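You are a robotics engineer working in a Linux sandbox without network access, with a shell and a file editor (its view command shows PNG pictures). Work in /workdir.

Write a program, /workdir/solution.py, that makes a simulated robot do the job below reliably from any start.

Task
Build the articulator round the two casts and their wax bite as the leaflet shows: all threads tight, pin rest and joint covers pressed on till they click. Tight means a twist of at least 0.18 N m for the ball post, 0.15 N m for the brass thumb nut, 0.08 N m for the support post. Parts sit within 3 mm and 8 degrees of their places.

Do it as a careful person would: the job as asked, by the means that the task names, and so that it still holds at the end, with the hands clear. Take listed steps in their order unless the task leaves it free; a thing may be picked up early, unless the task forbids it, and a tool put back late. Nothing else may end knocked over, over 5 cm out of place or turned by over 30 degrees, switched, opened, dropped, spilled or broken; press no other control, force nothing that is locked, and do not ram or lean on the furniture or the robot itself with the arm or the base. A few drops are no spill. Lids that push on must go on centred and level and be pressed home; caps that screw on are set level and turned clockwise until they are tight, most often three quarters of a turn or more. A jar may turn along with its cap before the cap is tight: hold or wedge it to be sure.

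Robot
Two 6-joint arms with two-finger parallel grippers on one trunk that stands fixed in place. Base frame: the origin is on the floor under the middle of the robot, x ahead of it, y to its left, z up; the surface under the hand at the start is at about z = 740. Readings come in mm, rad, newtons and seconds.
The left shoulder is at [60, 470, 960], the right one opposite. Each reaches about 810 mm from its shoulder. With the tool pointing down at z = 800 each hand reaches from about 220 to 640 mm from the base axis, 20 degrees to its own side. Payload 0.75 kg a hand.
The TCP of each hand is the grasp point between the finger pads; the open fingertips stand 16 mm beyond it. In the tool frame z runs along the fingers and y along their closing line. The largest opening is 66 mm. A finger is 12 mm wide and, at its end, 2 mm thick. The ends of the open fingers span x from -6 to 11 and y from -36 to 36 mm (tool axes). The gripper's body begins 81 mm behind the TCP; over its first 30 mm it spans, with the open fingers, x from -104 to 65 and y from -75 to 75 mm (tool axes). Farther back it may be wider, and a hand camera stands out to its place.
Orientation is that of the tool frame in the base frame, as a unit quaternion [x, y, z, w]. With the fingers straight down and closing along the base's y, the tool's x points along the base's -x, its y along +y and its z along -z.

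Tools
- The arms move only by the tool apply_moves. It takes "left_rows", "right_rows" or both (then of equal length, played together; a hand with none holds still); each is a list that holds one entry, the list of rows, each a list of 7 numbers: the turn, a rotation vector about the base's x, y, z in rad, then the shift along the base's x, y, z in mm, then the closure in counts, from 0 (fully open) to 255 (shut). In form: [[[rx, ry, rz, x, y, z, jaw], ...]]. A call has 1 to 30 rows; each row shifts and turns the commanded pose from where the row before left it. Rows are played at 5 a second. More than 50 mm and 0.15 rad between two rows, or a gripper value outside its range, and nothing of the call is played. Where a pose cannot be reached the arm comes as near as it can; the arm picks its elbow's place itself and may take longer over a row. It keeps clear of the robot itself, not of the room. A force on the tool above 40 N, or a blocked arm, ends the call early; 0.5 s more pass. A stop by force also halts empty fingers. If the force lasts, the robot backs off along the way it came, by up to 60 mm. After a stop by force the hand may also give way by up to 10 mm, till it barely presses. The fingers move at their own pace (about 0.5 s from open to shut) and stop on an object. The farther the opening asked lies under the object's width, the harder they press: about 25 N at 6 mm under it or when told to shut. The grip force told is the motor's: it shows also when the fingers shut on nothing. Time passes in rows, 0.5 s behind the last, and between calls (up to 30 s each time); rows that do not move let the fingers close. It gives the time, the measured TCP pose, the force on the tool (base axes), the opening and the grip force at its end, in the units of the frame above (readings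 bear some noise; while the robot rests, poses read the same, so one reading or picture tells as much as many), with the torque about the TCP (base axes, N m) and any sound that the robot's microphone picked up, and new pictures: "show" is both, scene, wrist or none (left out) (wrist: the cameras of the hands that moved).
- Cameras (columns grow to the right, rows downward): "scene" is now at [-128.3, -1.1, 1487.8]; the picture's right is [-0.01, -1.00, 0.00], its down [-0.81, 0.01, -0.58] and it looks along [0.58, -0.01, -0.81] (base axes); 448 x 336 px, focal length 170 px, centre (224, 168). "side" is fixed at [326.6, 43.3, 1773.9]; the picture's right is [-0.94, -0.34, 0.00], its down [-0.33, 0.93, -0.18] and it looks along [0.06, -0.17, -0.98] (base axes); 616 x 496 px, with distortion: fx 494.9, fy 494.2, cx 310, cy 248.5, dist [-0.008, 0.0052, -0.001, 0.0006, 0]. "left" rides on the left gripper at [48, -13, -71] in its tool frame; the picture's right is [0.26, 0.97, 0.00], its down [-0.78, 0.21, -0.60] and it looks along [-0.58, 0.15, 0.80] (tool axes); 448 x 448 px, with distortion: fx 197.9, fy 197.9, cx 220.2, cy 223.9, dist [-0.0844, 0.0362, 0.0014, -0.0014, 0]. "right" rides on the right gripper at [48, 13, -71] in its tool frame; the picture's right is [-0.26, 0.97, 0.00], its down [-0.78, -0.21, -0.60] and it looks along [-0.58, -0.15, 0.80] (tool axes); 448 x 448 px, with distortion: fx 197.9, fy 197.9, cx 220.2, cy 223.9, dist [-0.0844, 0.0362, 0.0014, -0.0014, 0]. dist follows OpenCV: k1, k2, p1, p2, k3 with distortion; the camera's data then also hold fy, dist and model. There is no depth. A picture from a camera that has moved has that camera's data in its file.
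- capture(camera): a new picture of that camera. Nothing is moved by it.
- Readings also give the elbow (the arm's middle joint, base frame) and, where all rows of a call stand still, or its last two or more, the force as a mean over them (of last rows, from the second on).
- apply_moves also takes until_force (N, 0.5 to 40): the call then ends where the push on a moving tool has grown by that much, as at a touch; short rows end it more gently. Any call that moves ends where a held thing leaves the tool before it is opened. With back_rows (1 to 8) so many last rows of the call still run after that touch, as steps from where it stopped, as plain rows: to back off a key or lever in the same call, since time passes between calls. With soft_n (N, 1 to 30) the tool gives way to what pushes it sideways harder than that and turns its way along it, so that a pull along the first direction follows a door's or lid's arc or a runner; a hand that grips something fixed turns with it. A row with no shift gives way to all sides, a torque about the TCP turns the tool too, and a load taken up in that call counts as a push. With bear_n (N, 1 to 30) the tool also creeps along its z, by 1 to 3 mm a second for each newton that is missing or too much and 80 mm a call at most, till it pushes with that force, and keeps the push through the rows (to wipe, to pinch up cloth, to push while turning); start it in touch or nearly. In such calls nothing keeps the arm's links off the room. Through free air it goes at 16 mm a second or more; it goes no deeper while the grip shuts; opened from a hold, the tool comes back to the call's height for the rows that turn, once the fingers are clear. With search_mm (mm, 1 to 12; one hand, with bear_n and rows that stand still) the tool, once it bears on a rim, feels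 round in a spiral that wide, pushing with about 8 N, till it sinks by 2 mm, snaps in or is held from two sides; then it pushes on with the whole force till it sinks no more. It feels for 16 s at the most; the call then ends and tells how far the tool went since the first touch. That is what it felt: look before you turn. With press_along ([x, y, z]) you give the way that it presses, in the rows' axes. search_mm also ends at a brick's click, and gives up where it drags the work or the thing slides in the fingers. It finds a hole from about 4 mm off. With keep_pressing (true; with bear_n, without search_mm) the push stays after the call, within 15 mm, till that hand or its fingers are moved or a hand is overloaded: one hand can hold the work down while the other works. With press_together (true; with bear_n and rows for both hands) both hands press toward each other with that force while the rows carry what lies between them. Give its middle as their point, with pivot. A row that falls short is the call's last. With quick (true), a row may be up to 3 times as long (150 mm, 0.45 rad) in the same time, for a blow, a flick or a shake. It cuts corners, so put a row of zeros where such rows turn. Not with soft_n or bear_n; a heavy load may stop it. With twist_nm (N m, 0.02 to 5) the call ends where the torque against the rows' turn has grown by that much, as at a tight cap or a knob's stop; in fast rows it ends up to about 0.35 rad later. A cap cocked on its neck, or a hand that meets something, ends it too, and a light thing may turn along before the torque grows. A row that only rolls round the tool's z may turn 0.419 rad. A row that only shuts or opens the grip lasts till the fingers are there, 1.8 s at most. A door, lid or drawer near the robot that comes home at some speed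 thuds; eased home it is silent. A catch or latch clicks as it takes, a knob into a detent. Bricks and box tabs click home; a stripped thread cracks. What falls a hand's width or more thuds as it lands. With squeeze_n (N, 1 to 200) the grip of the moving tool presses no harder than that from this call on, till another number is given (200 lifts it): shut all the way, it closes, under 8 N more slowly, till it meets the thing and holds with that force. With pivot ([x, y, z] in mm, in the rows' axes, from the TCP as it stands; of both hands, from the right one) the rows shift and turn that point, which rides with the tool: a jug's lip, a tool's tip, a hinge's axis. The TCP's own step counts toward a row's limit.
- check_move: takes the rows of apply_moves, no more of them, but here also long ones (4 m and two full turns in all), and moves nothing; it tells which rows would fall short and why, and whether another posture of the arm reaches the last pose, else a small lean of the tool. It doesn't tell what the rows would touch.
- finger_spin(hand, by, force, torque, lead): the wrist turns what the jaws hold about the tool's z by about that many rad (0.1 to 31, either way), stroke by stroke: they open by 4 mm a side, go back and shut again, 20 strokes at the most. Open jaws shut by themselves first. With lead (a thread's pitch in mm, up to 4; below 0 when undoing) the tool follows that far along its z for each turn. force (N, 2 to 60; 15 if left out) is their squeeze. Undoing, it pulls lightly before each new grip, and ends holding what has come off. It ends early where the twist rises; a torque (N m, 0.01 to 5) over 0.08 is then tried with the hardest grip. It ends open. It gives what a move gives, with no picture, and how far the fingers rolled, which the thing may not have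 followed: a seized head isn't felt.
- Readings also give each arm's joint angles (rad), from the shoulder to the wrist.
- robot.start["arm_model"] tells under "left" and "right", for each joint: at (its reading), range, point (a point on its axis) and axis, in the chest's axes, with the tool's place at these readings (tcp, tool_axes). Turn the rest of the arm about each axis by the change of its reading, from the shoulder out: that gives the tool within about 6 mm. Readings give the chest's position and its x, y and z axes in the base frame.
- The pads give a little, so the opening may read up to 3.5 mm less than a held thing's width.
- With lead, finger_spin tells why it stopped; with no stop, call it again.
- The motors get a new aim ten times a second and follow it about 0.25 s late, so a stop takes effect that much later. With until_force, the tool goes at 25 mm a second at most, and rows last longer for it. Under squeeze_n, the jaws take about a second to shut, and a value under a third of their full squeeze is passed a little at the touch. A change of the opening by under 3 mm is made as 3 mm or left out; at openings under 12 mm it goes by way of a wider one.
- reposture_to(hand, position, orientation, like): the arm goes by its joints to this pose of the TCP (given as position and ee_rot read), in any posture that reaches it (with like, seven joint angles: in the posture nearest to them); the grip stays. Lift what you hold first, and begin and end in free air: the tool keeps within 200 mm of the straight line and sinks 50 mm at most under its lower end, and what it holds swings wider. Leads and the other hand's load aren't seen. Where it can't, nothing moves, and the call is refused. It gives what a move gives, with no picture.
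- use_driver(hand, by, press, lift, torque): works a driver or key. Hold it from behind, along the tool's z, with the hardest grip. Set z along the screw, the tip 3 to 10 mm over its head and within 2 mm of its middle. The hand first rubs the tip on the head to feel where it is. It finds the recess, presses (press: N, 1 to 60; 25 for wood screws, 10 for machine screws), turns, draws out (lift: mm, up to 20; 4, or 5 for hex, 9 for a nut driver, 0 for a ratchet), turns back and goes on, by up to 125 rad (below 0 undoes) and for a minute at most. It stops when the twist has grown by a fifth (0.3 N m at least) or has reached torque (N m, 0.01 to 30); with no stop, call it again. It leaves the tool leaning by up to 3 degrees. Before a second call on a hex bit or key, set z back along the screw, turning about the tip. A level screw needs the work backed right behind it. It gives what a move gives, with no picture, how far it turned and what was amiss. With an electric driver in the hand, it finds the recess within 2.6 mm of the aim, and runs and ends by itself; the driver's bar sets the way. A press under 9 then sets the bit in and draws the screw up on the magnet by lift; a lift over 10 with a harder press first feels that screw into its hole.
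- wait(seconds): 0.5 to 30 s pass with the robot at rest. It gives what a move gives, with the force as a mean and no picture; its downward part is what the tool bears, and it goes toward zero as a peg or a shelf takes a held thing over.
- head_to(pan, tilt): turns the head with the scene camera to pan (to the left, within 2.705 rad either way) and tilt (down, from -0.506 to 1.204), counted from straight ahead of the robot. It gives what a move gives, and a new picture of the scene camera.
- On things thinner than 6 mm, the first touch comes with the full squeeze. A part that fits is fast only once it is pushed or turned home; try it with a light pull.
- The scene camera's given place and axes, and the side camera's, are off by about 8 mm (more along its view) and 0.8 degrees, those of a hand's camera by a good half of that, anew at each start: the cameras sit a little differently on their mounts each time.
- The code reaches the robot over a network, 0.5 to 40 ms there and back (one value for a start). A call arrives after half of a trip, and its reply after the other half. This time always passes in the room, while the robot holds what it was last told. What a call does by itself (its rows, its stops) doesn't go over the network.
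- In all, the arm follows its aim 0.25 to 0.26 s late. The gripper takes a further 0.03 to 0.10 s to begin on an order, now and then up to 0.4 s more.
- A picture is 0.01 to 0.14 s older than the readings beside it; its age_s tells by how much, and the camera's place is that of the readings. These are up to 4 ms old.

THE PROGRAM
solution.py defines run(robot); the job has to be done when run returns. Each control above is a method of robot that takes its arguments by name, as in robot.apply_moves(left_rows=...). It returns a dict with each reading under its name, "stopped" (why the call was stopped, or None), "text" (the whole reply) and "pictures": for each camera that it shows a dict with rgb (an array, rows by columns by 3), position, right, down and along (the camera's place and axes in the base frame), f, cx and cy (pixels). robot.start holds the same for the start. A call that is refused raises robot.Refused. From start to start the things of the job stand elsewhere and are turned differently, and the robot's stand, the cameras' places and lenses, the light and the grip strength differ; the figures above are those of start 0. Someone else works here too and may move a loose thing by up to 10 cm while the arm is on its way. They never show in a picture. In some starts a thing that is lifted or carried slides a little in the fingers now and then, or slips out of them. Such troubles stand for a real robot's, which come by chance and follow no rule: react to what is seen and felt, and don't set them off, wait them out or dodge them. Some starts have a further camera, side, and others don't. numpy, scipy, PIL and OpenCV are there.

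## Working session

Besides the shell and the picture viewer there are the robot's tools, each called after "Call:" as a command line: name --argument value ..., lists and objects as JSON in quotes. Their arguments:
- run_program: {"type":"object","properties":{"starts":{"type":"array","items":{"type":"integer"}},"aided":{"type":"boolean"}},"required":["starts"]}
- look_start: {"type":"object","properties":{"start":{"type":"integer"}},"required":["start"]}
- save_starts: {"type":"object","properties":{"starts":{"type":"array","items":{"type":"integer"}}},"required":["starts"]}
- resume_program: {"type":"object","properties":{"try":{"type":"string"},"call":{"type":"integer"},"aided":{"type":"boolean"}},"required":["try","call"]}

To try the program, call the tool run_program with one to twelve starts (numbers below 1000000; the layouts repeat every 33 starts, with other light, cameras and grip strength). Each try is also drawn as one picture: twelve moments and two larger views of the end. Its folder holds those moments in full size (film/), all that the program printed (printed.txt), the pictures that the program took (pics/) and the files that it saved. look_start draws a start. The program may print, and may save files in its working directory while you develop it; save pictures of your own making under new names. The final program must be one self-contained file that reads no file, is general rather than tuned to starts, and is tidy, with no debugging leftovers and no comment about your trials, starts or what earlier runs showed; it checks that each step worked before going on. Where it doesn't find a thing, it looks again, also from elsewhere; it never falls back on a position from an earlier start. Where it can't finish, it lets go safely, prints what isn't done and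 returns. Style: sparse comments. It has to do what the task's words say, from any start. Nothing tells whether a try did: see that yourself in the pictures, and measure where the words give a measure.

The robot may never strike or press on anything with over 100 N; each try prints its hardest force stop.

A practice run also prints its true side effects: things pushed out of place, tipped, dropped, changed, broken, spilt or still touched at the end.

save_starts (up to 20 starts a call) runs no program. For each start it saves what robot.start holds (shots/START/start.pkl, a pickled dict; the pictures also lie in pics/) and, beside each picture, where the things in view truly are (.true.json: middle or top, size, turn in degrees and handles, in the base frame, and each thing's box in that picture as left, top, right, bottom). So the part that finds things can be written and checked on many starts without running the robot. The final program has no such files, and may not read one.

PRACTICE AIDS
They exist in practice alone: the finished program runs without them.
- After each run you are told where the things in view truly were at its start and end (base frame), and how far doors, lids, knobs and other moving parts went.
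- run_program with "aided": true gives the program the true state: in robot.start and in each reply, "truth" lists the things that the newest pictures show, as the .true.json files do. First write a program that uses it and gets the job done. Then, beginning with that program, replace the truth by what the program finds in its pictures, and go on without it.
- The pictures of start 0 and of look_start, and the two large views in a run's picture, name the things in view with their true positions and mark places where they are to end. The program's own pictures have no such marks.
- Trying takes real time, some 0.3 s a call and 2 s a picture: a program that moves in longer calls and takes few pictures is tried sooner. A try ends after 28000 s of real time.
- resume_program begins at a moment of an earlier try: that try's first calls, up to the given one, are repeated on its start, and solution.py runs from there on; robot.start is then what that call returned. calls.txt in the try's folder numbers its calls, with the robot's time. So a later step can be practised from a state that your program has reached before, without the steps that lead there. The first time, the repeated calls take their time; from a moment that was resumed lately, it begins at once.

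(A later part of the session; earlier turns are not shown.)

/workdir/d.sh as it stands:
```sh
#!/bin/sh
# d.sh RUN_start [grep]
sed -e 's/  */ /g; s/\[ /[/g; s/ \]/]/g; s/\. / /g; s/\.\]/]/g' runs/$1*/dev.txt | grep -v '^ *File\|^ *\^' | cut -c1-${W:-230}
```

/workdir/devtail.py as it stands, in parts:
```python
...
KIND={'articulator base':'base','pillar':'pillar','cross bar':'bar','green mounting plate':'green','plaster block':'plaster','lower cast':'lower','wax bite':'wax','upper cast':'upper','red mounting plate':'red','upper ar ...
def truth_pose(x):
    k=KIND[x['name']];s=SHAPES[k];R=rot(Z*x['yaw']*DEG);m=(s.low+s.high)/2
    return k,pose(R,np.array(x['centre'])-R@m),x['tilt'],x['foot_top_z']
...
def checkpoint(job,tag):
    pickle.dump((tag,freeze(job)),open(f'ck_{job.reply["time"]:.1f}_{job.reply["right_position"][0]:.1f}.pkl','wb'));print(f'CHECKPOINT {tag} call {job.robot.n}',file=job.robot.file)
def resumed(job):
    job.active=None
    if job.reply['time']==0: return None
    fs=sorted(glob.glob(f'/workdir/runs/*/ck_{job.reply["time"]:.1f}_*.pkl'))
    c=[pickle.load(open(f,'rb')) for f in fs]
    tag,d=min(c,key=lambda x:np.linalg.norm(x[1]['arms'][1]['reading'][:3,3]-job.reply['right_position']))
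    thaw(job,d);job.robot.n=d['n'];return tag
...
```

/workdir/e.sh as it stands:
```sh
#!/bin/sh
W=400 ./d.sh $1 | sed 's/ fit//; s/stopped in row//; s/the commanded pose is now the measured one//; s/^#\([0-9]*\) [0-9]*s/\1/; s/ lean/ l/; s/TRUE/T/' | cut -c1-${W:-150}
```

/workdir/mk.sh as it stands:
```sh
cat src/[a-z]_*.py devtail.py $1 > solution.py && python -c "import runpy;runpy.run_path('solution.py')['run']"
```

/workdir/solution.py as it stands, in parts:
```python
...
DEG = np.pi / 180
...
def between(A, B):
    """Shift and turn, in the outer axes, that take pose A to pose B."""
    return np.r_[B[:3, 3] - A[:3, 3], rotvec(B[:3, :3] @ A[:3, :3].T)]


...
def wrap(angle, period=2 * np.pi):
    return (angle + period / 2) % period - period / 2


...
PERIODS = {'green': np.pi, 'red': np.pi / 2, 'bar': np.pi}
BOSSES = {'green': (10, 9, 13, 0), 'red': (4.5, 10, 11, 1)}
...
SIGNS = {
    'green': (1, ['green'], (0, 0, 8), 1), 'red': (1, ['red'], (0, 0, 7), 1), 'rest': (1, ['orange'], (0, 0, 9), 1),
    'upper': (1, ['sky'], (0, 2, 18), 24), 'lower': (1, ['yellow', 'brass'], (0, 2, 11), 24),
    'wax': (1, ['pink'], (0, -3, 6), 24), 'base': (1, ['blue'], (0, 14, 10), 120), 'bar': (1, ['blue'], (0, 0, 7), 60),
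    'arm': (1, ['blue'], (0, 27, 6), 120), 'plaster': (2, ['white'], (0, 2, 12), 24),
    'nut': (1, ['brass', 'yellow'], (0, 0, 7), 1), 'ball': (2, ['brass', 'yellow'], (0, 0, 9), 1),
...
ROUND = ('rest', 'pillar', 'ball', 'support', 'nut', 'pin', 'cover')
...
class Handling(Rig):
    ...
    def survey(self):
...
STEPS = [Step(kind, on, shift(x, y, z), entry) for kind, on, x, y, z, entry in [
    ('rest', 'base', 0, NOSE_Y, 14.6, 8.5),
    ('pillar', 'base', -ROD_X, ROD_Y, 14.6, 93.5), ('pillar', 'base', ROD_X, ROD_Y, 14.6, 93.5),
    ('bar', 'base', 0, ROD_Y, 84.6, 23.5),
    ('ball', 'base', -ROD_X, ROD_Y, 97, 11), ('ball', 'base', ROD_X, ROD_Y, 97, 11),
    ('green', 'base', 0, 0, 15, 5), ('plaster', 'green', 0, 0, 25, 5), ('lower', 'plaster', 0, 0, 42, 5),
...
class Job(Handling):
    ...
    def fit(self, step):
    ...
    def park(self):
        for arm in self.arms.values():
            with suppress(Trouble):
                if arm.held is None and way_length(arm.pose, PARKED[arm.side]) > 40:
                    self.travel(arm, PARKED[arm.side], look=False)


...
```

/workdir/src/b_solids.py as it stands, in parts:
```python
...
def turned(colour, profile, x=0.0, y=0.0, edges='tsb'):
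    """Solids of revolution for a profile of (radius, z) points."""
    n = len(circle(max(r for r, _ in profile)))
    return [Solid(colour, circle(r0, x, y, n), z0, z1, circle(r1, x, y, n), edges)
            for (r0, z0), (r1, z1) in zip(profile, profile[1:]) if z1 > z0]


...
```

```bash
cd /workdir; cat t5.py; head -c 600 t6.py; timeout 560 python t5.py 0 4 5 7 9 11 14 16 20 23 27 30 2>&1 | tail -30 | cut -c1-220
```

```text
from dev import *
for s in S7:
    log=replies(f'runs/007_start{s}')
    A={h:Arm(h,log[0][2]) for h in SHOULDER};B=Belief(list(A.values()));q0={h:a.q.copy() for h,a in A.items()}
    for h,a in A.items(): a.mount=fit_mount(a.mount,[(Picture(log[0][2]['pictures'][h]),66.)])
    for k,T in truths(s): B.add(Body(k,T),spread(.5,.05,.05,.5) if k not in('pin','pillar') else spread(.5,.3,.5,.5))
    for n,kw,o in log:
        for h,a in A.items():
            q=a.q.copy();a.read(o);B.fade(a,q)
            if h in o['pictures']: View(B,a,Picture(o['pictures'][h])).track(rounds=4)
    a=A['right'];a.error[15:]=0
    f=lambda q:between(chain('right',q)[0],a.pose_at(q))[:3]
    print(s,a.error[:6]/DEG,a.error[6:12],a.error[12:15]/DEG,'home',f(q0['right']),'low',f(joints_for('right',pose(downward(),[400,-200,800]))))
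from dev import *
out=pickle.load(open('pal.pkl','rb'))
ims=[]
for s,V in out.items():
  for name in ('green','red'):
    best=None
    for pic,scene,fits,cam in V:
        for (sh,T),f in zip(scene,fits):
            if f and f>.6 and abs(sh.height-SHAPES[name].height)<.01 and abs(sh.high[0]-28)<.2:
                u=pic.project(T[:3,3])
                if pic.inside(u,40) and (best is None or T[2,3]<best[0]): best=(T[2,3],pic,u)
    if best:
        u=best[2].astype(int);ims.append(crop(best[1].rgb.astype(np.uint8),u[0]-36,u[1]-36,u[0]+36,u[1]+36,3,1,0))
sheet(ims,'v/a.png',6)
0 [-0.47  0.02 -0.16  1.56 -0.75 -1.  ] [-2.8  -1.41  0.19  0.04  0.16 -0.12] [-0.04  0.01 -0.04] home [-0.38  2.09  1.01] low [-0.28  1.55  0.91]
4 [-0.32  0.24 -0.01  0.65  2.85 -5.41] [ 9.7   0.76  2.63 -0.18 -0.08 -0.1 ] [0.01 0.01 0.03] home [ 0.48 -1.6   1.82] low [ 1.95 -6.32  1.2 ]
5 [-0.53 -0.12  0.04  1.61  1.68 -0.1 ] [ 5.76 -0.62  0.99 -0.06 -0.06 -0.12] [ 0.06 -0.02  0.03] home [-1.19 -0.92  1.85] low [ 1.04 -3.86  1.96]
7 [ 0.58 -0.    0.2  -2.71  1.25  1.36] [ 5.3   4.    1.44 -0.26 -0.21  0.16] [ 0.01 -0.04  0.03] home [ 1.24 -3.02  0.64] low [ 3.15 -2.14  0.67]
9 [ 1.1   0.12 -0.29 -3.75 -0.04  0.99] [-1.22  3.91 -0.07 -0.16 -0.18  0.13] [0.1  0.02 0.  ] home [ 2.65 -2.07  1.26] low [1.68 3.7  0.32]
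11 [ 0.03  0.08 -0.22  0.08  2.49 -1.59] [ 7.54  0.16 -0.54 -0.29 -0.27  0.16] [-0.01 -0.03  0.  ] home [ 1.02 -3.76  0.3 ] low [ 1.74 -4.32 -0.21]
14 [ 0.25  0.09 -0.16 -0.99  1.21 -0.86] [ 3.52  2.07  0.66 -0.2  -0.02 -0.02] [ 0.05 -0.03  0.03] home [ 0.58 -0.36  1.2 ] low [ 1.59 -0.71  0.7 ]
16 [-0.87  0.05 -0.13  2.77  0.16  2.19] [ 0.24 -2.09  1.01  0.02  0.27  0.11] [ 0.01 -0.03  0.02] home [-2.43  3.51  1.65] low [-0.02 -0.9   1.18]
20 [ 0.53  0.01 -0.06 -2.28  0.14  2.07] [ 0.48  3.45  0.4  -0.26 -0.17 -0.08] [0.04 0.02 0.01] home [ 1.79 -2.32  1.06] low [2.13 1.59 0.78]
23 [ 1.12  0.1   0.02 -3.52  0.72  1.53] [ 3.13  3.24  0.71 -0.18 -0.27  0.04] [ 0.07 -0.02  0.05] home [ 1.33 -3.72  0.65] low [1.95 0.42 0.1 ]
27 [ 0.02 -0.11 -0.17 -0.22  0.54  3.87] [ 1.05  0.76 -0.88 -0.05 -0.02  0.17] [-0.04 -0.04 -0.04] home [-0.2  -0.43  0.34] low [1.02 0.08 0.42]
30 [ 0.55  0.23 -0.45 -2.13 -0.86 -0.76] [-5.16  2.25  0.52 -0.33 -0.08  0.13] [-0.09 -0.08  0.  ] home [ 1.05 -0.88  1.36] low [0.37 4.46 0.57]
```

```bash
cd /workdir; cat >> devtail.py <<'E'
def report(job):
    r=job.robot;T={}
    for n,kw,o in r.log:
        for x in o.get('truth') or []:
            if x['name'] in KIND: k,P,_,_=truth_pose(x);T[k,round(P[0,3]/15),round(P[1,3]/15)]=P
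    out=[]
    for b in job.belief.bodies:
        c=[P for (k,_,_),P in T.items() if k==b.kind]
        if c:
            P=min(c,key=lambda P:np.linalg.norm(between(P,b.pose)[:2]));d=between(P,b.pose);y=0 if b.kind in ROUND else wrap(d[5],PERIODS.get(b.kind,2*np.pi))/DEG
            if np.linalg.norm(d[:2])>9 or abs(y)>4 and b.kind not in BOSSES: out.append(f'{b.kind} off {d[:2].round()} {y:.0f}')
    kinds=[b.kind for b in job.belief.bodies if not b.lost]
    print('SURVEY',r.n,'missing',[k for k,(c,*_) in SIGNS.items() if kinds.count(k)<c],out,file=r.file)
E
cat > ex5.py <<'E'
UPTO=19
def main(robot):
    job=Job(robot);tag=resumed(job)
    try:
        if tag is None:
            try: job.survey()
            finally: report(job)
            checkpoint(job,'surveyed')
        while len(job.seated)<UPTO:
            job.fit(STEPS[len(job.seated)]);checkpoint(job,f'step {len(job.seated)}')
    except (Trouble,robot.Refused) as t:
        traceback.print_exc(file=robot.file);job.doubts.append(f'{t} at step {len(job.seated)}')
    job.park()
    print(job.doubts,robot.n,'calls',round(_time.process_time()),'cpu')
E
sh mk.sh ex5.py; python -m pyflakes solution.py 2>/dev/null | head
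```

```text
(no output)
```

Call:
run_program --starts '[0,1,2,3,4,5,6,7,9,10,11,12]' --aided true

```text
start 0: the program ran to its end; ended at 1780 s after 682 calls; force stops 0; side effects: none; picture: runs/024_start0/film.png
truly, at the start (base frame, mm): articulator base middle [575.0, -168.0, 794.0], turned -101.0 degrees; pillar middle [528.0, 185.0, 781.0], turned -90.0 degrees; pillar middle [476.0, 185.0, 781.0], turned -90.0 degrees; cross bar middle [418.0, -68.0, 746.0], turned -103.0 degrees; green mounting plate middle [346.0, -400.0, 747.0], turned -73.0 degrees; plaster block middle [565.0, -309.0, 751.0], turned -69.0 degrees; lower cast middle [479.0, -413.0, 752.0], turned -87.0 degrees; wax bite middle [384.0, -313.0, 745.0], turned -85.0 degrees; upper cast middle [468.0, -312.0, 754.0], turned -117.0 degrees; plaster block middle [496.0, -498.0, 751.0], turned -101.0 degrees; red mounting plate middle [573.0, -403.0, 756.0], turned -106.0 degrees; upper arm middle [635.0, 57.0, 751.0], turned -97.0 degrees; guide pin middle [579.0, 186.0, 812.0], turned -90.0 degrees; ball post middle [336.0, -96.0, 758.0], turned -83.0 degrees; ball post middle [407.0, -192.0, 758.0], turned -97.0 degrees; pin rest middle [340.0, -211.0, 748.0], turned -96.0 degrees
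truly, at the end (base frame, mm): articulator base middle [387.0, -89.0, 794.0], turned -134.0 degrees; pillar middle [396.0, -174.0, 790.0], turned -163.0 degrees; pillar middle [473.0, -95.0, 790.0], turned -165.0 degrees; cross bar middle [435.0, -134.0, 831.0], turned -134.0 degrees; green mounting plate middle [388.0, -90.0, 762.0], turned -134.0 degrees; plaster block middle [387.0, -89.0, 844.0], turned -137.0 degrees; lower cast middle [388.0, -89.0, 794.0], turned -135.0 degrees; wax bite middle [384.0, -86.0, 807.0], turned -136.0 degrees; upper cast middle [387.0, -89.0, 823.0], turned -136.0 degrees; plaster block middle [388.0, -89.0, 776.0], turned -135.0 degrees; red mounting plate middle [387.0, -89.0, 866.0], turned 41.0 degrees; upper arm middle [388.0, -91.0, 871.0], turned -134.0 degrees; guide pin middle [343.0, -47.0, 837.0], turned -119.0 degrees; ball post middle [397.0, -174.0, 855.0], turned -81.0 degrees; ball post middle [473.0, -95.0, 855.0], turned -59.0 degrees; pin rest middle [343.0, -47.0, 763.0], turned -142.0 degrees
[] 682 calls 88 cpu

start 1: the program ran to its end; ended at 1254 s after 429 calls; force stops 0; side effects: none; picture: runs/024_start1/film.png
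truly, at the start (base frame, mm): articulator base middle [528.0, -129.0, 794.0], turned -88.0 degrees; pillar middle [528.0, 185.0, 781.0], turned -90.0 degrees; pillar middle [476.0, 185.0, 781.0], turned -90.0 degrees; cross bar middle [354.0, 77.0, 746.0], turned -62.0 degrees; green mounting plate middle [371.0, -423.0, 747.0], turned -87.0 degrees; plaster block middle [552.0, -337.0, 751.0], turned -104.0 degrees; lower cast middle [488.0, -426.0, 752.0], turned -106.0 degrees; wax bite middle [332.0, -277.0, 745.0], turned -91.0 degrees; upper cast middle [458.0, -300.0, 754.0], turned -107.0 degrees; plaster block middle [484.0, -545.0, 751.0], turned -87.0 degrees; red mounting plate middle [621.0, -439.0, 756.0], turned -99.0 degrees; upper arm middle [516.0, 58.0, 751.0], turned -92.0 degrees; guide pin middle [579.0, 186.0, 812.0], turned -90.0 degrees; ball post middle [378.0, -66.0, 758.0], turned -112.0 degrees; ball post middle [398.0, -152.0, 758.0], turned -118.0 degrees; pin rest middle [335.0, -133.0, 748.0], turned -111.0 degrees
truly, at the end (base frame, mm): articulator base middle [436.0, -167.0, 794.0], turned -62.0 degrees; pillar middle [521.0, -184.0, 790.0], turned -107.0 degrees; pillar middle [468.0, -87.0, 790.0], turned -92.0 degrees; cross bar middle [494.0, -136.0, 831.0], turned -62.0 degrees; green mounting plate middle [371.0, -423.0, 747.0], turned -87.0 degrees; plaster block middle [552.0, -337.0, 751.0], turned -104.0 degrees; lower cast middle [488.0, -426.0, 752.0], turned -106.0 degrees; wax bite middle [332.0, -277.0, 745.0], turned -91.0 degrees; upper cast middle [458.0, -300.0, 754.0], turned -107.0 degrees; plaster block middle [484.0, -545.0, 751.0], turned -87.0 degrees; red mounting plate middle [621.0, -439.0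, 756.0], turned -99.0 degrees; upper arm middle [516.0, 58.0, 751.0], turned -92.0 degrees; guide pin middle [579.0, 186.0, 812.0], turned -90.0 degrees; ball post middle [469.0, -87.0, 855.0], turned -56.0 degrees; pin rest middle [383.0, -196.0, 763.0], turned -64.0 degrees; brass thumb nut middle [342.0, -531.0, 747.0], turned -116.0 degrees
['the base was not found again at step 5'] 429 calls 88 cpu

start 2: the program ran to its end; ended at 1982 s after 535 calls; force stops 0; side effects: none; picture: runs/024_start2/film.png
truly, at the start (base frame, mm): articulator base middle [559.0, -149.0, 794.0], turned -99.0 degrees; pillar middle [528.0, 185.0, 781.0], turned -90.0 degrees; pillar middle [476.0, 185.0, 781.0], turned -90.0 degrees; cross bar middle [343.0, 24.0, 746.0], turned -103.0 degrees; green mounting plate middle [326.0, -410.0, 747.0], turned -88.0 degrees; plaster block middle [566.0, -310.0, 751.0], turned -102.0 degrees; lower cast middle [469.0, -428.0, 752.0], turned -64.0 degrees; wax bite middle [358.0, -214.0, 745.0], turned -95.0 degrees; upper cast middle [467.0, -300.0, 754.0], turned -66.0 degrees; plaster block middle [444.0, -546.0, 751.0], turned -92.0 degrees; red mounting plate middle [560.0, -413.0, 756.0], turned -85.0 degrees; upper arm middle [502.0, 53.0, 751.0], turned -94.0 degrees; guide pin middle [579.0, 186.0, 812.0], turned -90.0 degrees; ball post middle [408.0, -118.0, 758.0], turned -85.0 degrees; ball post middle [424.0, -217.0, 758.0], turned -78.0 degrees; pin rest middle [347.0, -126.0, 748.0], turned -122.0 degrees
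truly, at the end (base frame, mm): articulator base middle [477.0, -150.0, 794.0], turned -48.0 degrees; pillar middle [563.0, -147.0, 790.0], turned -56.0 degrees; pillar middle [490.0, -65.0, 790.0], turned -95.0 degrees; cross bar middle [526.0, -105.0, 831.0], turned -49.0 degrees; green mounting plate middle [326.0, -410.0, 747.0], turned -88.0 degrees; plaster block middle [566.0, -310.0, 751.0], turned -102.0 degrees; lower cast middle [469.0, -428.0, 752.0], turned -64.0 degrees; wax bite middle [391.0, -338.0, 745.0], turned -70.0 degrees; upper cast middle [467.0, -300.0, 754.0], turned -66.0 degrees; plaster block middle [444.0, -546.0, 751.0], turned -92.0 degrees; red mounting plate middle [560.0, -413.0, 756.0], turned -85.0 degrees; upper arm middle [355.0, 86.0, 751.0], turned -43.0 degrees; guide pin middle [579.0, 186.0, 812.0], turned -90.0 degrees; ball post middle [396.0, -19.0, 758.0], turned -115.0 degrees; ball post middle [490.0, -64.0, 855.0], turned -32.0 degrees; pin rest middle [432.0, -190.0, 763.0], turned -52.0 degrees
['the ball may not be tight', 'the ball is out of reach at step 5'] 535 calls 765 cpu

start 3: the program ran to its end; ended at 2009 s after 603 calls; force stops 0; side effects: none; picture: runs/024_start3/film.png
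truly, at the start (base frame, mm): articulator base middle [493.0, -157.0, 794.0], turned -83.0 degrees; pillar middle [528.0, 185.0, 781.0], turned -90.0 degrees; pillar middle [476.0, 185.0, 781.0], turned -90.0 degrees; cross bar middle [392.0, 41.0, 746.0], turned -127.0 degrees; green mounting plate middle [372.0, -412.0, 747.0], turned -88.0 degrees; plaster block middle [557.0, -294.0, 751.0], turned -60.0 degrees; lower cast middle [469.0, -402.0, 752.0], turned -99.0 degrees; wax bite middle [362.0, -324.0, 745.0], turned -102.0 degrees; upper cast middle [443.0, -302.0, 754.0], turned -91.0 degrees; plaster block middle [506.0, -526.0, 751.0], turned -112.0 degrees; red mounting plate middle [552.0, -400.0, 756.0], turned -115.0 degrees; upper arm middle [579.0, 35.0, 751.0], turned -76.0 degrees; guide pin middle [579.0, 186.0, 812.0], turned -90.0 degrees; ball post middle [334.0, -59.0, 758.0], turned -92.0 degrees; ball post middle [359.0, -145.0, 758.0], turned -127.0 degrees; pin rest middle [354.0, -254.0, 748.0], turned -101.0 degrees
truly, at the end (base frame, mm): articulator base middle [478.0, -156.0, 794.0], turned -47.0 degrees; pillar middle [565.0, -150.0, 790.0], turned -49.0 degrees; pillar middle [489.0, -70.0, 790.0], turned -75.0 degrees; cross bar middle [527.0, -109.0, 831.0], turned -47.0 degrees; green mounting plate middle [372.0, -412.0, 747.0], turned -88.0 degrees; plaster block middle [557.0, -294.0, 751.0], turned -60.0 degrees; lower cast middle [469.0, -402.0, 752.0], turned -99.0 degrees; wax bite middle [372.0, -301.0, 745.0], turned -74.0 degrees; upper cast middle [416.0, -500.0, 754.0], turned -91.0 degrees; plaster block middle [506.0, -526.0, 751.0], turned -112.0 degrees; red mounting plate middle [552.0, -400.0,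 756.0], turned -115.0 degrees; upper arm middle [579.0, 35.0, 751.0], turned -76.0 degrees; guide pin middle [579.0, 186.0, 812.0], turned -90.0 degrees; ball post middle [292.0, -201.0, 758.0], turned -123.0 degrees; ball post middle [489.0, -70.0, 855.0], turned -48.0 degrees; pin rest middle [434.0, -197.0, 763.0], turned -117.0 degrees
['the ball may not be tight', 'the ball is out of reach at step 5'] 603 calls 539 cpu

start 4: the program ran to its end; ended at 1914 s after 742 calls; force stops 0; side effects: none; picture: runs/024_start4/film.png
truly, at the start (base frame, mm): articulator base middle [577.0, -150.0, 794.0], turned -86.0 degrees; pillar middle [528.0, 185.0, 781.0], turned -90.0 degrees; pillar middle [476.0, 185.0, 781.0], turned -90.0 degrees; cross bar middle [380.0, 44.0, 746.0], turned -90.0 degrees; green mounting plate middle [380.0, -415.0, 747.0], turned -90.0 degrees; plaster block middle [572.0, -313.0, 751.0], turned -109.0 degrees; lower cast middle [467.0, -366.0, 752.0], turned -71.0 degrees; wax bite middle [379.0, -282.0, 745.0], turned -63.0 degrees; upper cast middle [477.0, -283.0, 754.0], turned -82.0 degrees; plaster block middle [481.0, -467.0, 751.0], turned -96.0 degrees; red mounting plate middle [575.0, -415.0, 756.0], turned -90.0 degrees; upper arm middle [542.0, 52.0, 751.0], turned -109.0 degrees; guide pin middle [579.0, 186.0, 812.0], turned -90.0 degrees; ball post middle [415.0, -97.0, 758.0], turned -105.0 degrees; ball post middle [439.0, -149.0, 758.0], turned -60.0 degrees; pin rest middle [368.0, -202.0, 748.0], turned -67.0 degrees
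truly, at the end (base frame, mm): articulator base middle [399.0, -123.0, 794.0], turned -126.0 degrees; pillar middle [420.0, -206.0, 790.0], turned -122.0 degrees; pillar middle [485.0, -118.0, 790.0], turned 171.0 degrees; cross bar middle [453.0, -162.0, 831.0], turned -127.0 degrees; green mounting plate middle [401.0, -124.0, 762.0], turned -128.0 degrees; plaster block middle [400.0, -123.0, 844.0], turned -134.0 degrees; lower cast middle [400.0, -124.0, 794.0], turned -131.0 degrees; wax bite middle [397.0, -121.0, 807.0], turned -132.0 degrees; upper cast middle [400.0, -123.0, 823.0], turned -133.0 degrees; plaster block middle [401.0, -124.0, 776.0], turned -130.0 degrees; red mounting plate middle [400.0, -123.0, 866.0], turned -134.0 degrees; upper arm middle [401.0, -124.0, 871.0], turned -127.0 degrees; guide pin middle [351.0, -87.0, 837.0], turned -150.0 degrees; ball post middle [420.0, -206.0, 855.0], turned -120.0 degrees; ball post middle [485.0, -118.0, 855.0], turned -108.0 degrees; pin rest middle [351.0, -87.0, 763.0], turned -160.0 degrees
[] 742 calls 107 cpu

start 5: the program ran to its end; ended at 1671 s after 631 calls; force stops 0; side effects: none; picture: runs/024_start5/film.png
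truly, at the start (base frame, mm): articulator base middle [522.0, -163.0, 794.0], turned -91.0 degrees; pillar middle [528.0, 185.0, 781.0], turned -90.0 degrees; pillar middle [476.0, 185.0, 781.0], turned -90.0 degrees; cross bar middle [343.0, 49.0, 746.0], turned -70.0 degrees; green mounting plate middle [351.0, -408.0, 747.0], turned -86.0 degrees; plaster block middle [548.0, -296.0, 751.0], turned -63.0 degrees; lower cast middle [493.0, -423.0, 752.0], turned -94.0 degrees; wax bite middle [393.0, -322.0, 745.0], turned -82.0 degrees; upper cast middle [466.0, -333.0, 754.0], turned -80.0 degrees; plaster block middle [459.0, -513.0, 751.0], turned -114.0 degrees; red mounting plate middle [610.0, -416.0, 756.0], turned -99.0 degrees; upper arm middle [493.0, 26.0, 751.0], turned -92.0 degrees; guide pin middle [579.0, 186.0, 812.0], turned -90.0 degrees; ball post middle [408.0, -200.0, 758.0], turned -103.0 degrees; ball post middle [359.0, -132.0, 758.0], turned -104.0 degrees; pin rest middle [321.0, -214.0, 748.0], turned -96.0 degrees
truly, at the end (base frame, mm): articulator base middle [397.0, -127.0, 794.0], turned -117.0 degrees; pillar middle [430.0, -206.0, 790.0], turned -167.0 degrees; pillar middle [481.0, -109.0, 790.0], turned -120.0 degrees; cross bar middle [456.0, -157.0, 831.0], turned -118.0 degrees; green mounting plate middle [398.0, -128.0, 762.0], turned -119.0 degrees; plaster block middle [398.0, -129.0, 844.0], turned -124.0 degrees; lower cast middle [397.0, -128.0, 794.0], turned -121.0 degrees; wax bite middle [393.0, -126.0, 807.0], turned -122.0 degrees; upper cast middle [397.0, -129.0, 823.0], turned -124.0 degrees; plaster block middle [398.0, -128.0, 776.0], turned -120.0 degrees; red mounting plate middle [398.0,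 -129.0, 866.0], turned -124.0 degrees; upper arm middle [400.0, -129.0, 871.0], turned -117.0 degrees; guide pin middle [579.0, 186.0, 812.0], turned -90.0 degrees; ball post middle [430.0, -206.0, 855.0], turned -118.0 degrees; ball post middle [481.0, -109.0, 855.0], turned -150.0 degrees; pin rest middle [343.0, -99.0, 763.0], turned -123.0 degrees
['lost sight of the support over its seat at step 15'] 631 calls 105 cpu

start 6: the program ran to its end; ended at 701 s after 217 calls; force stops 0; side effects: none; picture: runs/024_start6/film.png
truly, at the start (base frame, mm): articulator base middle [481.0, -137.0, 794.0], turned -95.0 degrees; pillar middle [528.0, 185.0, 781.0], turned -90.0 degrees; pillar middle [476.0, 185.0, 781.0], turned -90.0 degrees; cross bar middle [405.0, 30.0, 746.0], turned -111.0 degrees; green mounting plate middle [340.0, -409.0, 747.0], turned -61.0 degrees; plaster block middle [647.0, -207.0, 751.0], turned -92.0 degrees; lower cast middle [452.0, -428.0, 752.0], turned -88.0 degrees; wax bite middle [375.0, -320.0, 745.0], turned -90.0 degrees; upper cast middle [470.0, -329.0, 754.0], turned -108.0 degrees; plaster block middle [442.0, -530.0, 751.0], turned -104.0 degrees; red mounting plate middle [571.0, -422.0, 756.0], turned -83.0 degrees; upper arm middle [576.0, 29.0, 751.0], turned -90.0 degrees; guide pin middle [579.0, 186.0, 812.0], turned -90.0 degrees; ball post middle [314.0, -96.0, 758.0], turned -82.0 degrees; ball post middle [335.0, -171.0, 758.0], turned -104.0 degrees; pin rest middle [336.0, -245.0, 748.0], turned -95.0 degrees
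truly, at the end (base frame, mm): articulator base middle [396.0, -114.0, 794.0], turned -119.0 degrees; pillar middle [393.0, 68.0, 758.0], turned -114.0 degrees; pillar middle [481.0, -99.0, 790.0], turned 178.0 degrees; cross bar middle [407.0, 29.0, 746.0], turned -113.0 degrees; green mounting plate middle [340.0, -409.0, 747.0], turned -61.0 degrees; plaster block middle [647.0, -207.0, 751.0], turned -92.0 degrees; lower cast middle [452.0, -428.0, 752.0], turned -88.0 degrees; wax bite middle [375.0, -320.0, 745.0], turned -90.0 degrees; upper cast middle [470.0, -329.0, 754.0], turned -108.0 degrees; plaster block middle [442.0, -530.0, 751.0], turned -104.0 degrees; red mounting plate middle [571.0, -422.0, 756.0], turned -83.0 degrees; upper arm middle [576.0, 29.0, 751.0], turned -90.0 degrees; guide pin middle [579.0, 186.0, 812.0], turned -90.0 degrees; ball post middle [308.0, 16.0, 758.0], turned -72.0 degrees; ball post middle [312.0, -260.0, 758.0], turned -119.0 degrees; pin rest middle [343.0, -84.0, 763.0], turned -126.0 degrees
['the pillar was not found again at step 2'] 217 calls 57 cpu

start 7: the program ran to its end; ended at 1243 s after 405 calls; force stops 0; side effects: none; picture: runs/024_start7/film.png
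truly, at the start (base frame, mm): articulator base middle [496.0, -164.0, 794.0], turned -117.0 degrees; pillar middle [528.0, 185.0, 781.0], turned -90.0 degrees; pillar middle [476.0, 185.0, 781.0], turned -90.0 degrees; cross bar middle [438.0, 37.0, 746.0], turned -109.0 degrees; green mounting plate middle [399.0, -415.0, 747.0], turned -73.0 degrees; plaster block middle [576.0, -333.0, 751.0], turned -108.0 degrees; lower cast middle [496.0, -405.0, 752.0], turned -87.0 degrees; wax bite middle [329.0, -314.0, 745.0], turned -83.0 degrees; upper cast middle [454.0, -323.0, 754.0], turned -71.0 degrees; plaster block middle [481.0, -546.0, 751.0], turned -60.0 degrees; red mounting plate middle [597.0, -415.0, 756.0], turned -91.0 degrees; upper arm middle [580.0, 69.0, 751.0], turned -84.0 degrees; guide pin middle [579.0, 186.0, 812.0], turned -90.0 degrees; ball post middle [346.0, -17.0, 758.0], turned -102.0 degrees; ball post middle [354.0, -145.0, 758.0], turned -99.0 degrees; pin rest middle [343.0, -216.0, 748.0], turned -89.0 degrees
truly, at the end (base frame, mm): articulator base middle [425.0, -191.0, 794.0], turned -61.0 degrees; pillar middle [509.0, -207.0, 790.0], turned -148.0 degrees; pillar middle [456.0, -111.0, 790.0], turned -88.0 degrees; cross bar middle [483.0, -159.0, 831.0], turned -61.0 degrees; green mounting plate middle [399.0, -415.0, 747.0], turned -73.0 degrees; plaster block middle [576.0, -333.0, 751.0], turned -108.0 degrees; lower cast middle [496.0, -405.0, 752.0], turned -87.0 degrees; wax bite middle [329.0, -314.0, 745.0], turned -83.0 degrees; upper cast middle [454.0, -323.0, 754.0], turned -71.0 degrees; plaster block middle [481.0, -546.0, 751.0], turned -60.0 degrees; red mounting plate middle [597.0, -415.0,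 756.0], turned -91.0 degrees; upper arm middle [580.0, 69.0, 751.0], turned -84.0 degrees; guide pin middle [579.0, 186.0, 812.0], turned -90.0 degrees; ball post middle [346.0, -17.0, 758.0], turned -102.0 degrees; ball post middle [456.0, -111.0, 855.0], turned -73.0 degrees; pin rest middle [372.0, -221.0, 763.0], turned -46.0 degrees
['the base was not found again at step 5'] 405 calls 91 cpu

start 9: the program ran to its end; ended at 2865 s after 1030 calls; force stops 0; side effects: none; picture: runs/024_start9/film.png
truly, at the start (base frame, mm): articulator base middle [511.0, -141.0, 794.0], turned -75.0 degrees; pillar middle [528.0, 185.0, 781.0], turned -90.0 degrees; pillar middle [476.0, 185.0, 781.0], turned -90.0 degrees; cross bar middle [377.0, 94.0, 746.0], turned -94.0 degrees; green mounting plate middle [345.0, -410.0, 747.0], turned -116.0 degrees; plaster block middle [547.0, -303.0, 751.0], turned -92.0 degrees; lower cast middle [474.0, -416.0, 752.0], turned -89.0 degrees; wax bite middle [378.0, -320.0, 745.0], turned -93.0 degrees; upper cast middle [467.0, -322.0, 754.0], turned -59.0 degrees; plaster block middle [454.0, -523.0, 751.0], turned -125.0 degrees; red mounting plate middle [548.0, -439.0, 756.0], turned -95.0 degrees; upper arm middle [557.0, 49.0, 751.0], turned -97.0 degrees; guide pin middle [579.0, 186.0, 812.0], turned -90.0 degrees; ball post middle [350.0, -68.0, 758.0], turned -72.0 degrees; ball post middle [354.0, -156.0, 758.0], turned -79.0 degrees; pin rest middle [320.0, -210.0, 748.0], turned -96.0 degrees
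truly, at the end (base frame, mm): articulator base middle [363.0, -131.0, 794.0], turned -83.0 degrees; pillar middle [436.0, -178.0, 790.0], turned -160.0 degrees; pillar middle [423.0, -69.0, 790.0], turned -122.0 degrees; cross bar middle [429.0, -122.0, 831.0], turned -83.0 degrees; green mounting plate middle [364.0, -131.0, 762.0], turned -83.0 degrees; plaster block middle [366.0, -132.0, 844.0], turned -86.0 degrees; lower cast middle [364.0, -132.0, 794.0], turned -85.0 degrees; wax bite middle [360.0, -132.0, 807.0], turned -85.0 degrees; upper cast middle [365.0, -131.0, 823.0], turned -86.0 degrees; plaster block middle [364.0, -131.0, 776.0], turned -84.0 degrees; red mounting plate middle [366.0, -131.0, 866.0], turned -84.0 degrees; upper arm middle [367.0, -131.0, 871.0], turned -83.0 degrees; guide pin middle [579.0, 186.0, 812.0], turned -90.0 degrees; ball post middle [436.0, -178.0, 855.0], turned -91.0 degrees; ball post middle [423.0, -68.0, 855.0], turned -42.0 degrees; pin rest middle [303.0, -138.0, 763.0], turned -134.0 degrees
['the nut may not be tight', 'the base was not found again at step 15'] 1030 calls 250 cpu

start 10: the program ran to its end; ended at 1759 s after 672 calls; force stops 0; side effects: none; picture: runs/024_start10/film.png
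truly, at the start (base frame, mm): articulator base middle [497.0, -148.0, 794.0], turned -85.0 degrees; pillar middle [528.0, 185.0, 781.0], turned -90.0 degrees; pillar middle [476.0, 185.0, 781.0], turned -90.0 degrees; cross bar middle [438.0, 45.0, 746.0], turned -56.0 degrees; green mounting plate middle [376.0, -419.0, 747.0], turned -70.0 degrees; plaster block middle [583.0, -326.0, 751.0], turned -94.0 degrees; lower cast middle [487.0, -421.0, 752.0], turned -94.0 degrees; wax bite middle [392.0, -320.0, 745.0], turned -80.0 degrees; upper cast middle [491.0, -297.0, 754.0], turned -71.0 degrees; plaster block middle [470.0, -534.0, 751.0], turned -92.0 degrees; red mounting plate middle [604.0, -433.0, 756.0], turned -67.0 degrees; upper arm middle [603.0, 42.0, 751.0], turned -87.0 degrees; guide pin middle [579.0, 186.0, 812.0], turned -90.0 degrees; ball post middle [337.0, -67.0, 758.0], turned -62.0 degrees; ball post middle [375.0, -156.0, 758.0], turned -93.0 degrees; pin rest middle [362.0, -235.0, 748.0], turned -75.0 degrees
truly, at the end (base frame, mm): articulator base middle [395.0, -146.0, 794.0], turned -111.0 degrees; pillar middle [436.0, -221.0, 790.0], turned -163.0 degrees; pillar middle [477.0, -119.0, 790.0], turned -179.0 degrees; cross bar middle [457.0, -170.0, 831.0], turned -112.0 degrees; green mounting plate middle [396.0, -146.0, 762.0], turned -112.0 degrees; plaster block middle [396.0, -146.0, 844.0], turned -112.0 degrees; lower cast middle [395.0, -146.0, 794.0], turned -112.0 degrees; wax bite middle [391.0, -145.0, 807.0], turned -113.0 degrees; upper cast middle [395.0, -146.0, 823.0], turned -113.0 degrees; plaster block middle [395.0, -146.0, 776.0], turned -112.0 degrees; red mounting plate middle [396.0, -146.0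, 866.0], turned -112.0 degrees; upper arm middle [398.0, -146.0, 871.0], turned -112.0 degrees; guide pin middle [339.0, -123.0, 837.0], turned -103.0 degrees; ball post middle [477.0, -119.0, 855.0], turned -118.0 degrees; ball post middle [437.0, -221.0, 855.0], turned -76.0 degrees; pin rest middle [338.0, -124.0, 763.0], turned -89.0 degrees
[] 672 calls 97 cpu

start 11: the program ran to its end; ended at 1824 s after 715 calls; force stops 0; side effects: none; picture: runs/024_start11/film.png
truly, at the start (base frame, mm): articulator base middle [526.0, -152.0, 794.0], turned -86.0 degrees; pillar middle [528.0, 185.0, 781.0], turned -90.0 degrees; pillar middle [476.0, 185.0, 781.0], turned -90.0 degrees; cross bar middle [357.0, 19.0, 746.0], turned -86.0 degrees; green mounting plate middle [336.0, -420.0, 747.0], turned -99.0 degrees; plaster block middle [579.0, -315.0, 751.0], turned -94.0 degrees; lower cast middle [479.0, -376.0, 752.0], turned -73.0 degrees; wax bite middle [333.0, -296.0, 745.0], turned -83.0 degrees; upper cast middle [451.0, -289.0, 754.0], turned -92.0 degrees; plaster block middle [481.0, -559.0, 751.0], turned -80.0 degrees; red mounting plate middle [588.0, -444.0, 756.0], turned -119.0 degrees; upper arm middle [535.0, 28.0, 751.0], turned -89.0 degrees; guide pin middle [579.0, 186.0, 812.0], turned -90.0 degrees; ball post middle [322.0, -86.0, 758.0], turned -90.0 degrees; ball post middle [395.0, -133.0, 758.0], turned -83.0 degrees; pin rest middle [338.0, -220.0, 748.0], turned -104.0 degrees
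truly, at the end (base frame, mm): articulator base middle [386.0, -140.0, 794.0], turned -98.0 degrees; pillar middle [443.0, -204.0, 790.0], turned -72.0 degrees; pillar middle [459.0, -96.0, 790.0], turned -150.0 degrees; cross bar middle [451.0, -150.0, 831.0], turned -98.0 degrees; green mounting plate middle [387.0, -141.0, 762.0], turned -98.0 degrees; plaster block middle [386.0, -142.0, 844.0], turned -99.0 degrees; lower cast middle [387.0, -142.0, 794.0], turned -98.0 degrees; wax bite middle [382.0, -141.0, 807.0], turned -98.0 degrees; upper cast middle [386.0, -141.0, 823.0], turned -99.0 degrees; plaster block middle [387.0, -142.0, 776.0], turned -98.0 degrees; red mounting plate middle [385.0, -142.0, 866.0], turned -100.0 degrees; upper arm middle [388.0, -141.0, 871.0], turned -98.0 degrees; guide pin middle [325.0, -133.0, 837.0], turned -100.0 degrees; ball post middle [443.0, -205.0, 855.0], turned -115.0 degrees; ball post middle [459.0, -96.0, 855.0], turned -50.0 degrees; pin rest middle [326.0, -132.0, 763.0], turned -171.0 degrees
[] 715 calls 98 cpu

start 12: the program ran to its end; ended at 2169 s after 873 calls; force stops 0; side effects: none; picture: runs/024_start12/film.png
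truly, at the start (base frame, mm): articulator base middle [480.0, -196.0, 794.0], turned -95.0 degrees; pillar middle [528.0, 185.0, 781.0], turned -90.0 degrees; pillar middle [476.0, 185.0, 781.0], turned -90.0 degrees; cross bar middle [366.0, 12.0, 746.0], turned -105.0 degrees; green mounting plate middle [383.0, -434.0, 747.0], turned -95.0 degrees; plaster block middle [563.0, -327.0, 751.0], turned -88.0 degrees; lower cast middle [479.0, -416.0, 752.0], turned -99.0 degrees; wax bite middle [354.0, -327.0, 745.0], turned -76.0 degrees; upper cast middle [473.0, -337.0, 754.0], turned -87.0 degrees; plaster block middle [466.0, -535.0, 751.0], turned -80.0 degrees; red mounting plate middle [591.0, -451.0, 756.0], turned -104.0 degrees; upper arm middle [509.0, 10.0, 751.0], turned -106.0 degrees; guide pin middle [579.0, 186.0, 812.0], turned -90.0 degrees; ball post middle [355.0, -95.0, 758.0], turned -90.0 degrees; ball post middle [325.0, -147.0, 758.0], turned -83.0 degrees; pin rest middle [332.0, -232.0, 748.0], turned -82.0 degrees
truly, at the end (base frame, mm): articulator base middle [402.0, -134.0, 794.0], turned -111.0 degrees; pillar middle [444.0, -209.0, 790.0], turned -142.0 degrees; pillar middle [484.0, -107.0, 790.0], turned -159.0 degrees; cross bar middle [464.0, -158.0, 831.0], turned -112.0 degrees; green mounting plate middle [403.0, -134.0, 762.0], turned 68.0 degrees; plaster block middle [402.0, -134.0, 844.0], turned -113.0 degrees; lower cast middle [402.0, -134.0, 794.0], turned -113.0 degrees; wax bite middle [398.0, -132.0, 807.0], turned -113.0 degrees; upper cast middle [403.0, -134.0, 823.0], turned -113.0 degrees; plaster block middle [403.0, -134.0, 776.0], turned -113.0 degrees; red mounting plate middle [403.0, -133.0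, 866.0], turned -112.0 degrees; upper arm middle [405.0, -134.0, 871.0], turned -112.0 degrees; guide pin middle [346.0, -110.0, 837.0], turned -151.0 degrees; ball post middle [484.0, -107.0, 855.0], turned -148.0 degrees; ball post middle [444.0, -209.0, 855.0], turned 152.0 degrees; pin rest middle [346.0, -112.0, 763.0], turned -109.0 degrees
[] 873 calls 127 cpu
```

```bash
cd /workdir
grep -h SURVEY runs/024*/dev.txt | cut -c1-100 | sort | uniq -c; W=170 ./e.sh 024_start7 | awk '/step 4 call/{f=1} f' | grep -v " aim \|hover\|lifted\|shut" | sed 's/,//g' | cut -c1-150 | head -48
```

```text
      1 SURVEY 12 missing [] ['pin off [3. 9.] 0']
      1 SURVEY 12 missing [] ['plaster off [  3. -24.] -2']
      8 SURVEY 12 missing [] []
      2 SURVEY 15 missing [] []
CHECKPOINT step 4 call 193
202 over ball 0.64 B[-54.8 64.4 111.1] y-0.5 t0.4 T[-55.1 62.7 110] y-7 t1 r w24.7 l1 F[-0 0 2] 0.76 14.06 16.0
203 over ball 0.63 B[-55.1 65.7 111] y-0.5 t0.3 T[-55.6 64.9 109] y-7 t0 r w24.7 l0 F[11 9 -0] 0.71 14.0 16.0
204 over ball 0.6 B[-54.8 64.5 112.9] y-0.1 t0.0 T[-55.7 63.5 111] y-6 t1 r w24.7 l0 F[-1 -0 -4] 0.67 15.87 16.0
205 in ball 0.6 B[-54.4 64.8 103.9] y-0.1 t0.0 T[-55 64.2 103] y-6 t0 r w24.7 l0 F[-1 -1 2] 0.88 6.86 7.5
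206 in ball 0.6 B[-54.8 65.3 101.9] y-0.1 t0.1 T[-55.7 63.5 101] y-6 t0 r w24.7 l0 F[-6 -6 1] 0.53 4.85 4.0
207 in ball 0.6 B[-55.2 65.3 101.7] y-0.0 t0.2 T[-55.7 63.5 101] y-6 t0 r w24.7 l0 F[-8 -7 6] 0.3 4.72 -0.5
208 stroke ball 0.6 B[-55.2 65.1 101.3] y-0.0 t0.1 T[-55.7 63.5 100] y-153 t0 r w24.7 l0 F[5 4 1] 2.59 0.03
214 regrip ball 0.89 B[-55.4 65.2 100.7] y0.1 t0.3 T[-55 64.2 100] y-152 t0 r w24.7 l0 F[8 7 0]
215 stroke ball 0.89 B[-55.4 65.2 100.7] y0.1 t0.3 T[-55 64.2 100] y53 t0 r w24.7 l1 F[-2 -2 4] 0.05 -0.0
216 stroke ball 0.89 B[-55.4 65.2 100.7] y0.1 t0.3 T[-55 64.2 99] y-95 t0 r w24.7 l0 F[3 4 -0] 2.64 0.05
220 regrip ball 0.55 B[-55.4 65.2 100.3] y0.0 t0.4 T[-55.1 64.6 99] y-94 t0 r w24.4 l0 F[0 -0 2]
221 stroke ball 0.55 B[-55.4 65.2 100.3] y0.0 t0.4 T[-55.1 64.6 99] y111 t0 r w24.2 l1 F[-3 -3 7] 0.07 -0.06
222 stroke ball 0.55 B[-55.4 65.2 100.3] y0.0 t0.4 T[-55.1 64.6 98] y-37 t0 r w24.2 l1 F[10 9 -0] 2.66 -0.04
227 regrip ball 0.56 B[-55.4 65.2 99.6] y-0.0 t0.4 T[-55.1 64.6 98] y-36 t0 r w24.7 l0 F[8 6 0]
228 stroke ball 0.56 B[-55.4 65.2 99.6] y-0.0 t0.4 T[-55.1 64.6 97] y169 t0 r w24.4 l0 F[-11 -9 6] 0.04 0.02
229 stroke ball 0.56 B[-55.4 65.2 99.6] y-0.0 t0.4 T[-55.1 64.6 97] y23 t0 r w24.2 l0 F[9 9 2] 2.64 -0.01
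233 regrip ball 0.53 B[-55.4 65.2 98.7] y0.0 t0.5 T[-54.9 63.8 97] y23 t0 r w24.7 l0 F[5 5 -0]
 #234 apply_moves {'twist_nm': 0.08} STOP  5 (right hand): the torque grew by the amount asked;  []
235 stroke ball 0.53 B[-55.4 65.2 98.7] y0.0 t0.5 T[-54.9 63.8 97] y0 t0 r w24.4 l0 F[-5 -3 1] -2.22 -0.16
240 regrip ball 0.78 B[-55.3 65.2 98.1] y0.0 t0.5 T[-54.9 63.8 97] y0 t0 r w24.2 l0 F[-2 -1 1]
250 tighten r w24.2 l0 F[-1 -1 0] [0 6.8 3.4 7.6 11.2 14.1 17.6 17.2 20.2 23 29.1]
253 SEATED ball 0.61 B[-55 65.4 98.2] y-0.1 t2.2 T[-54.9 63.8 97] y-12 t0 r w36.4 l1 F[-3 -2 -5] 0.45 1.21
CHECKPOINT step 5 call 253
288 TROUBLE ball None W[343.3 -16.6 740.1] y-90.9 t0.0 T[346 -17 740] y-102 t0 the base was not found again
326 TROUBLE ball None W[343.1 -16.6 740.2] y-90.6 t0.1 T[346 -17 740] y-102 t0 the base was not found again
364 TROUBLE ball None W[343.1 -16.6 740.2] y-90.5 t0.1 T[346 -17 740] y-102 t0 the base was not found again
402 TROUBLE ball None W[342.9 -16.6 740.2] y-90.5 t0.1 T[346 -17 740] y-102 t0 the base was not found again
Traceback (most recent call last):
<run_path>.Trouble: the base was not found again
```

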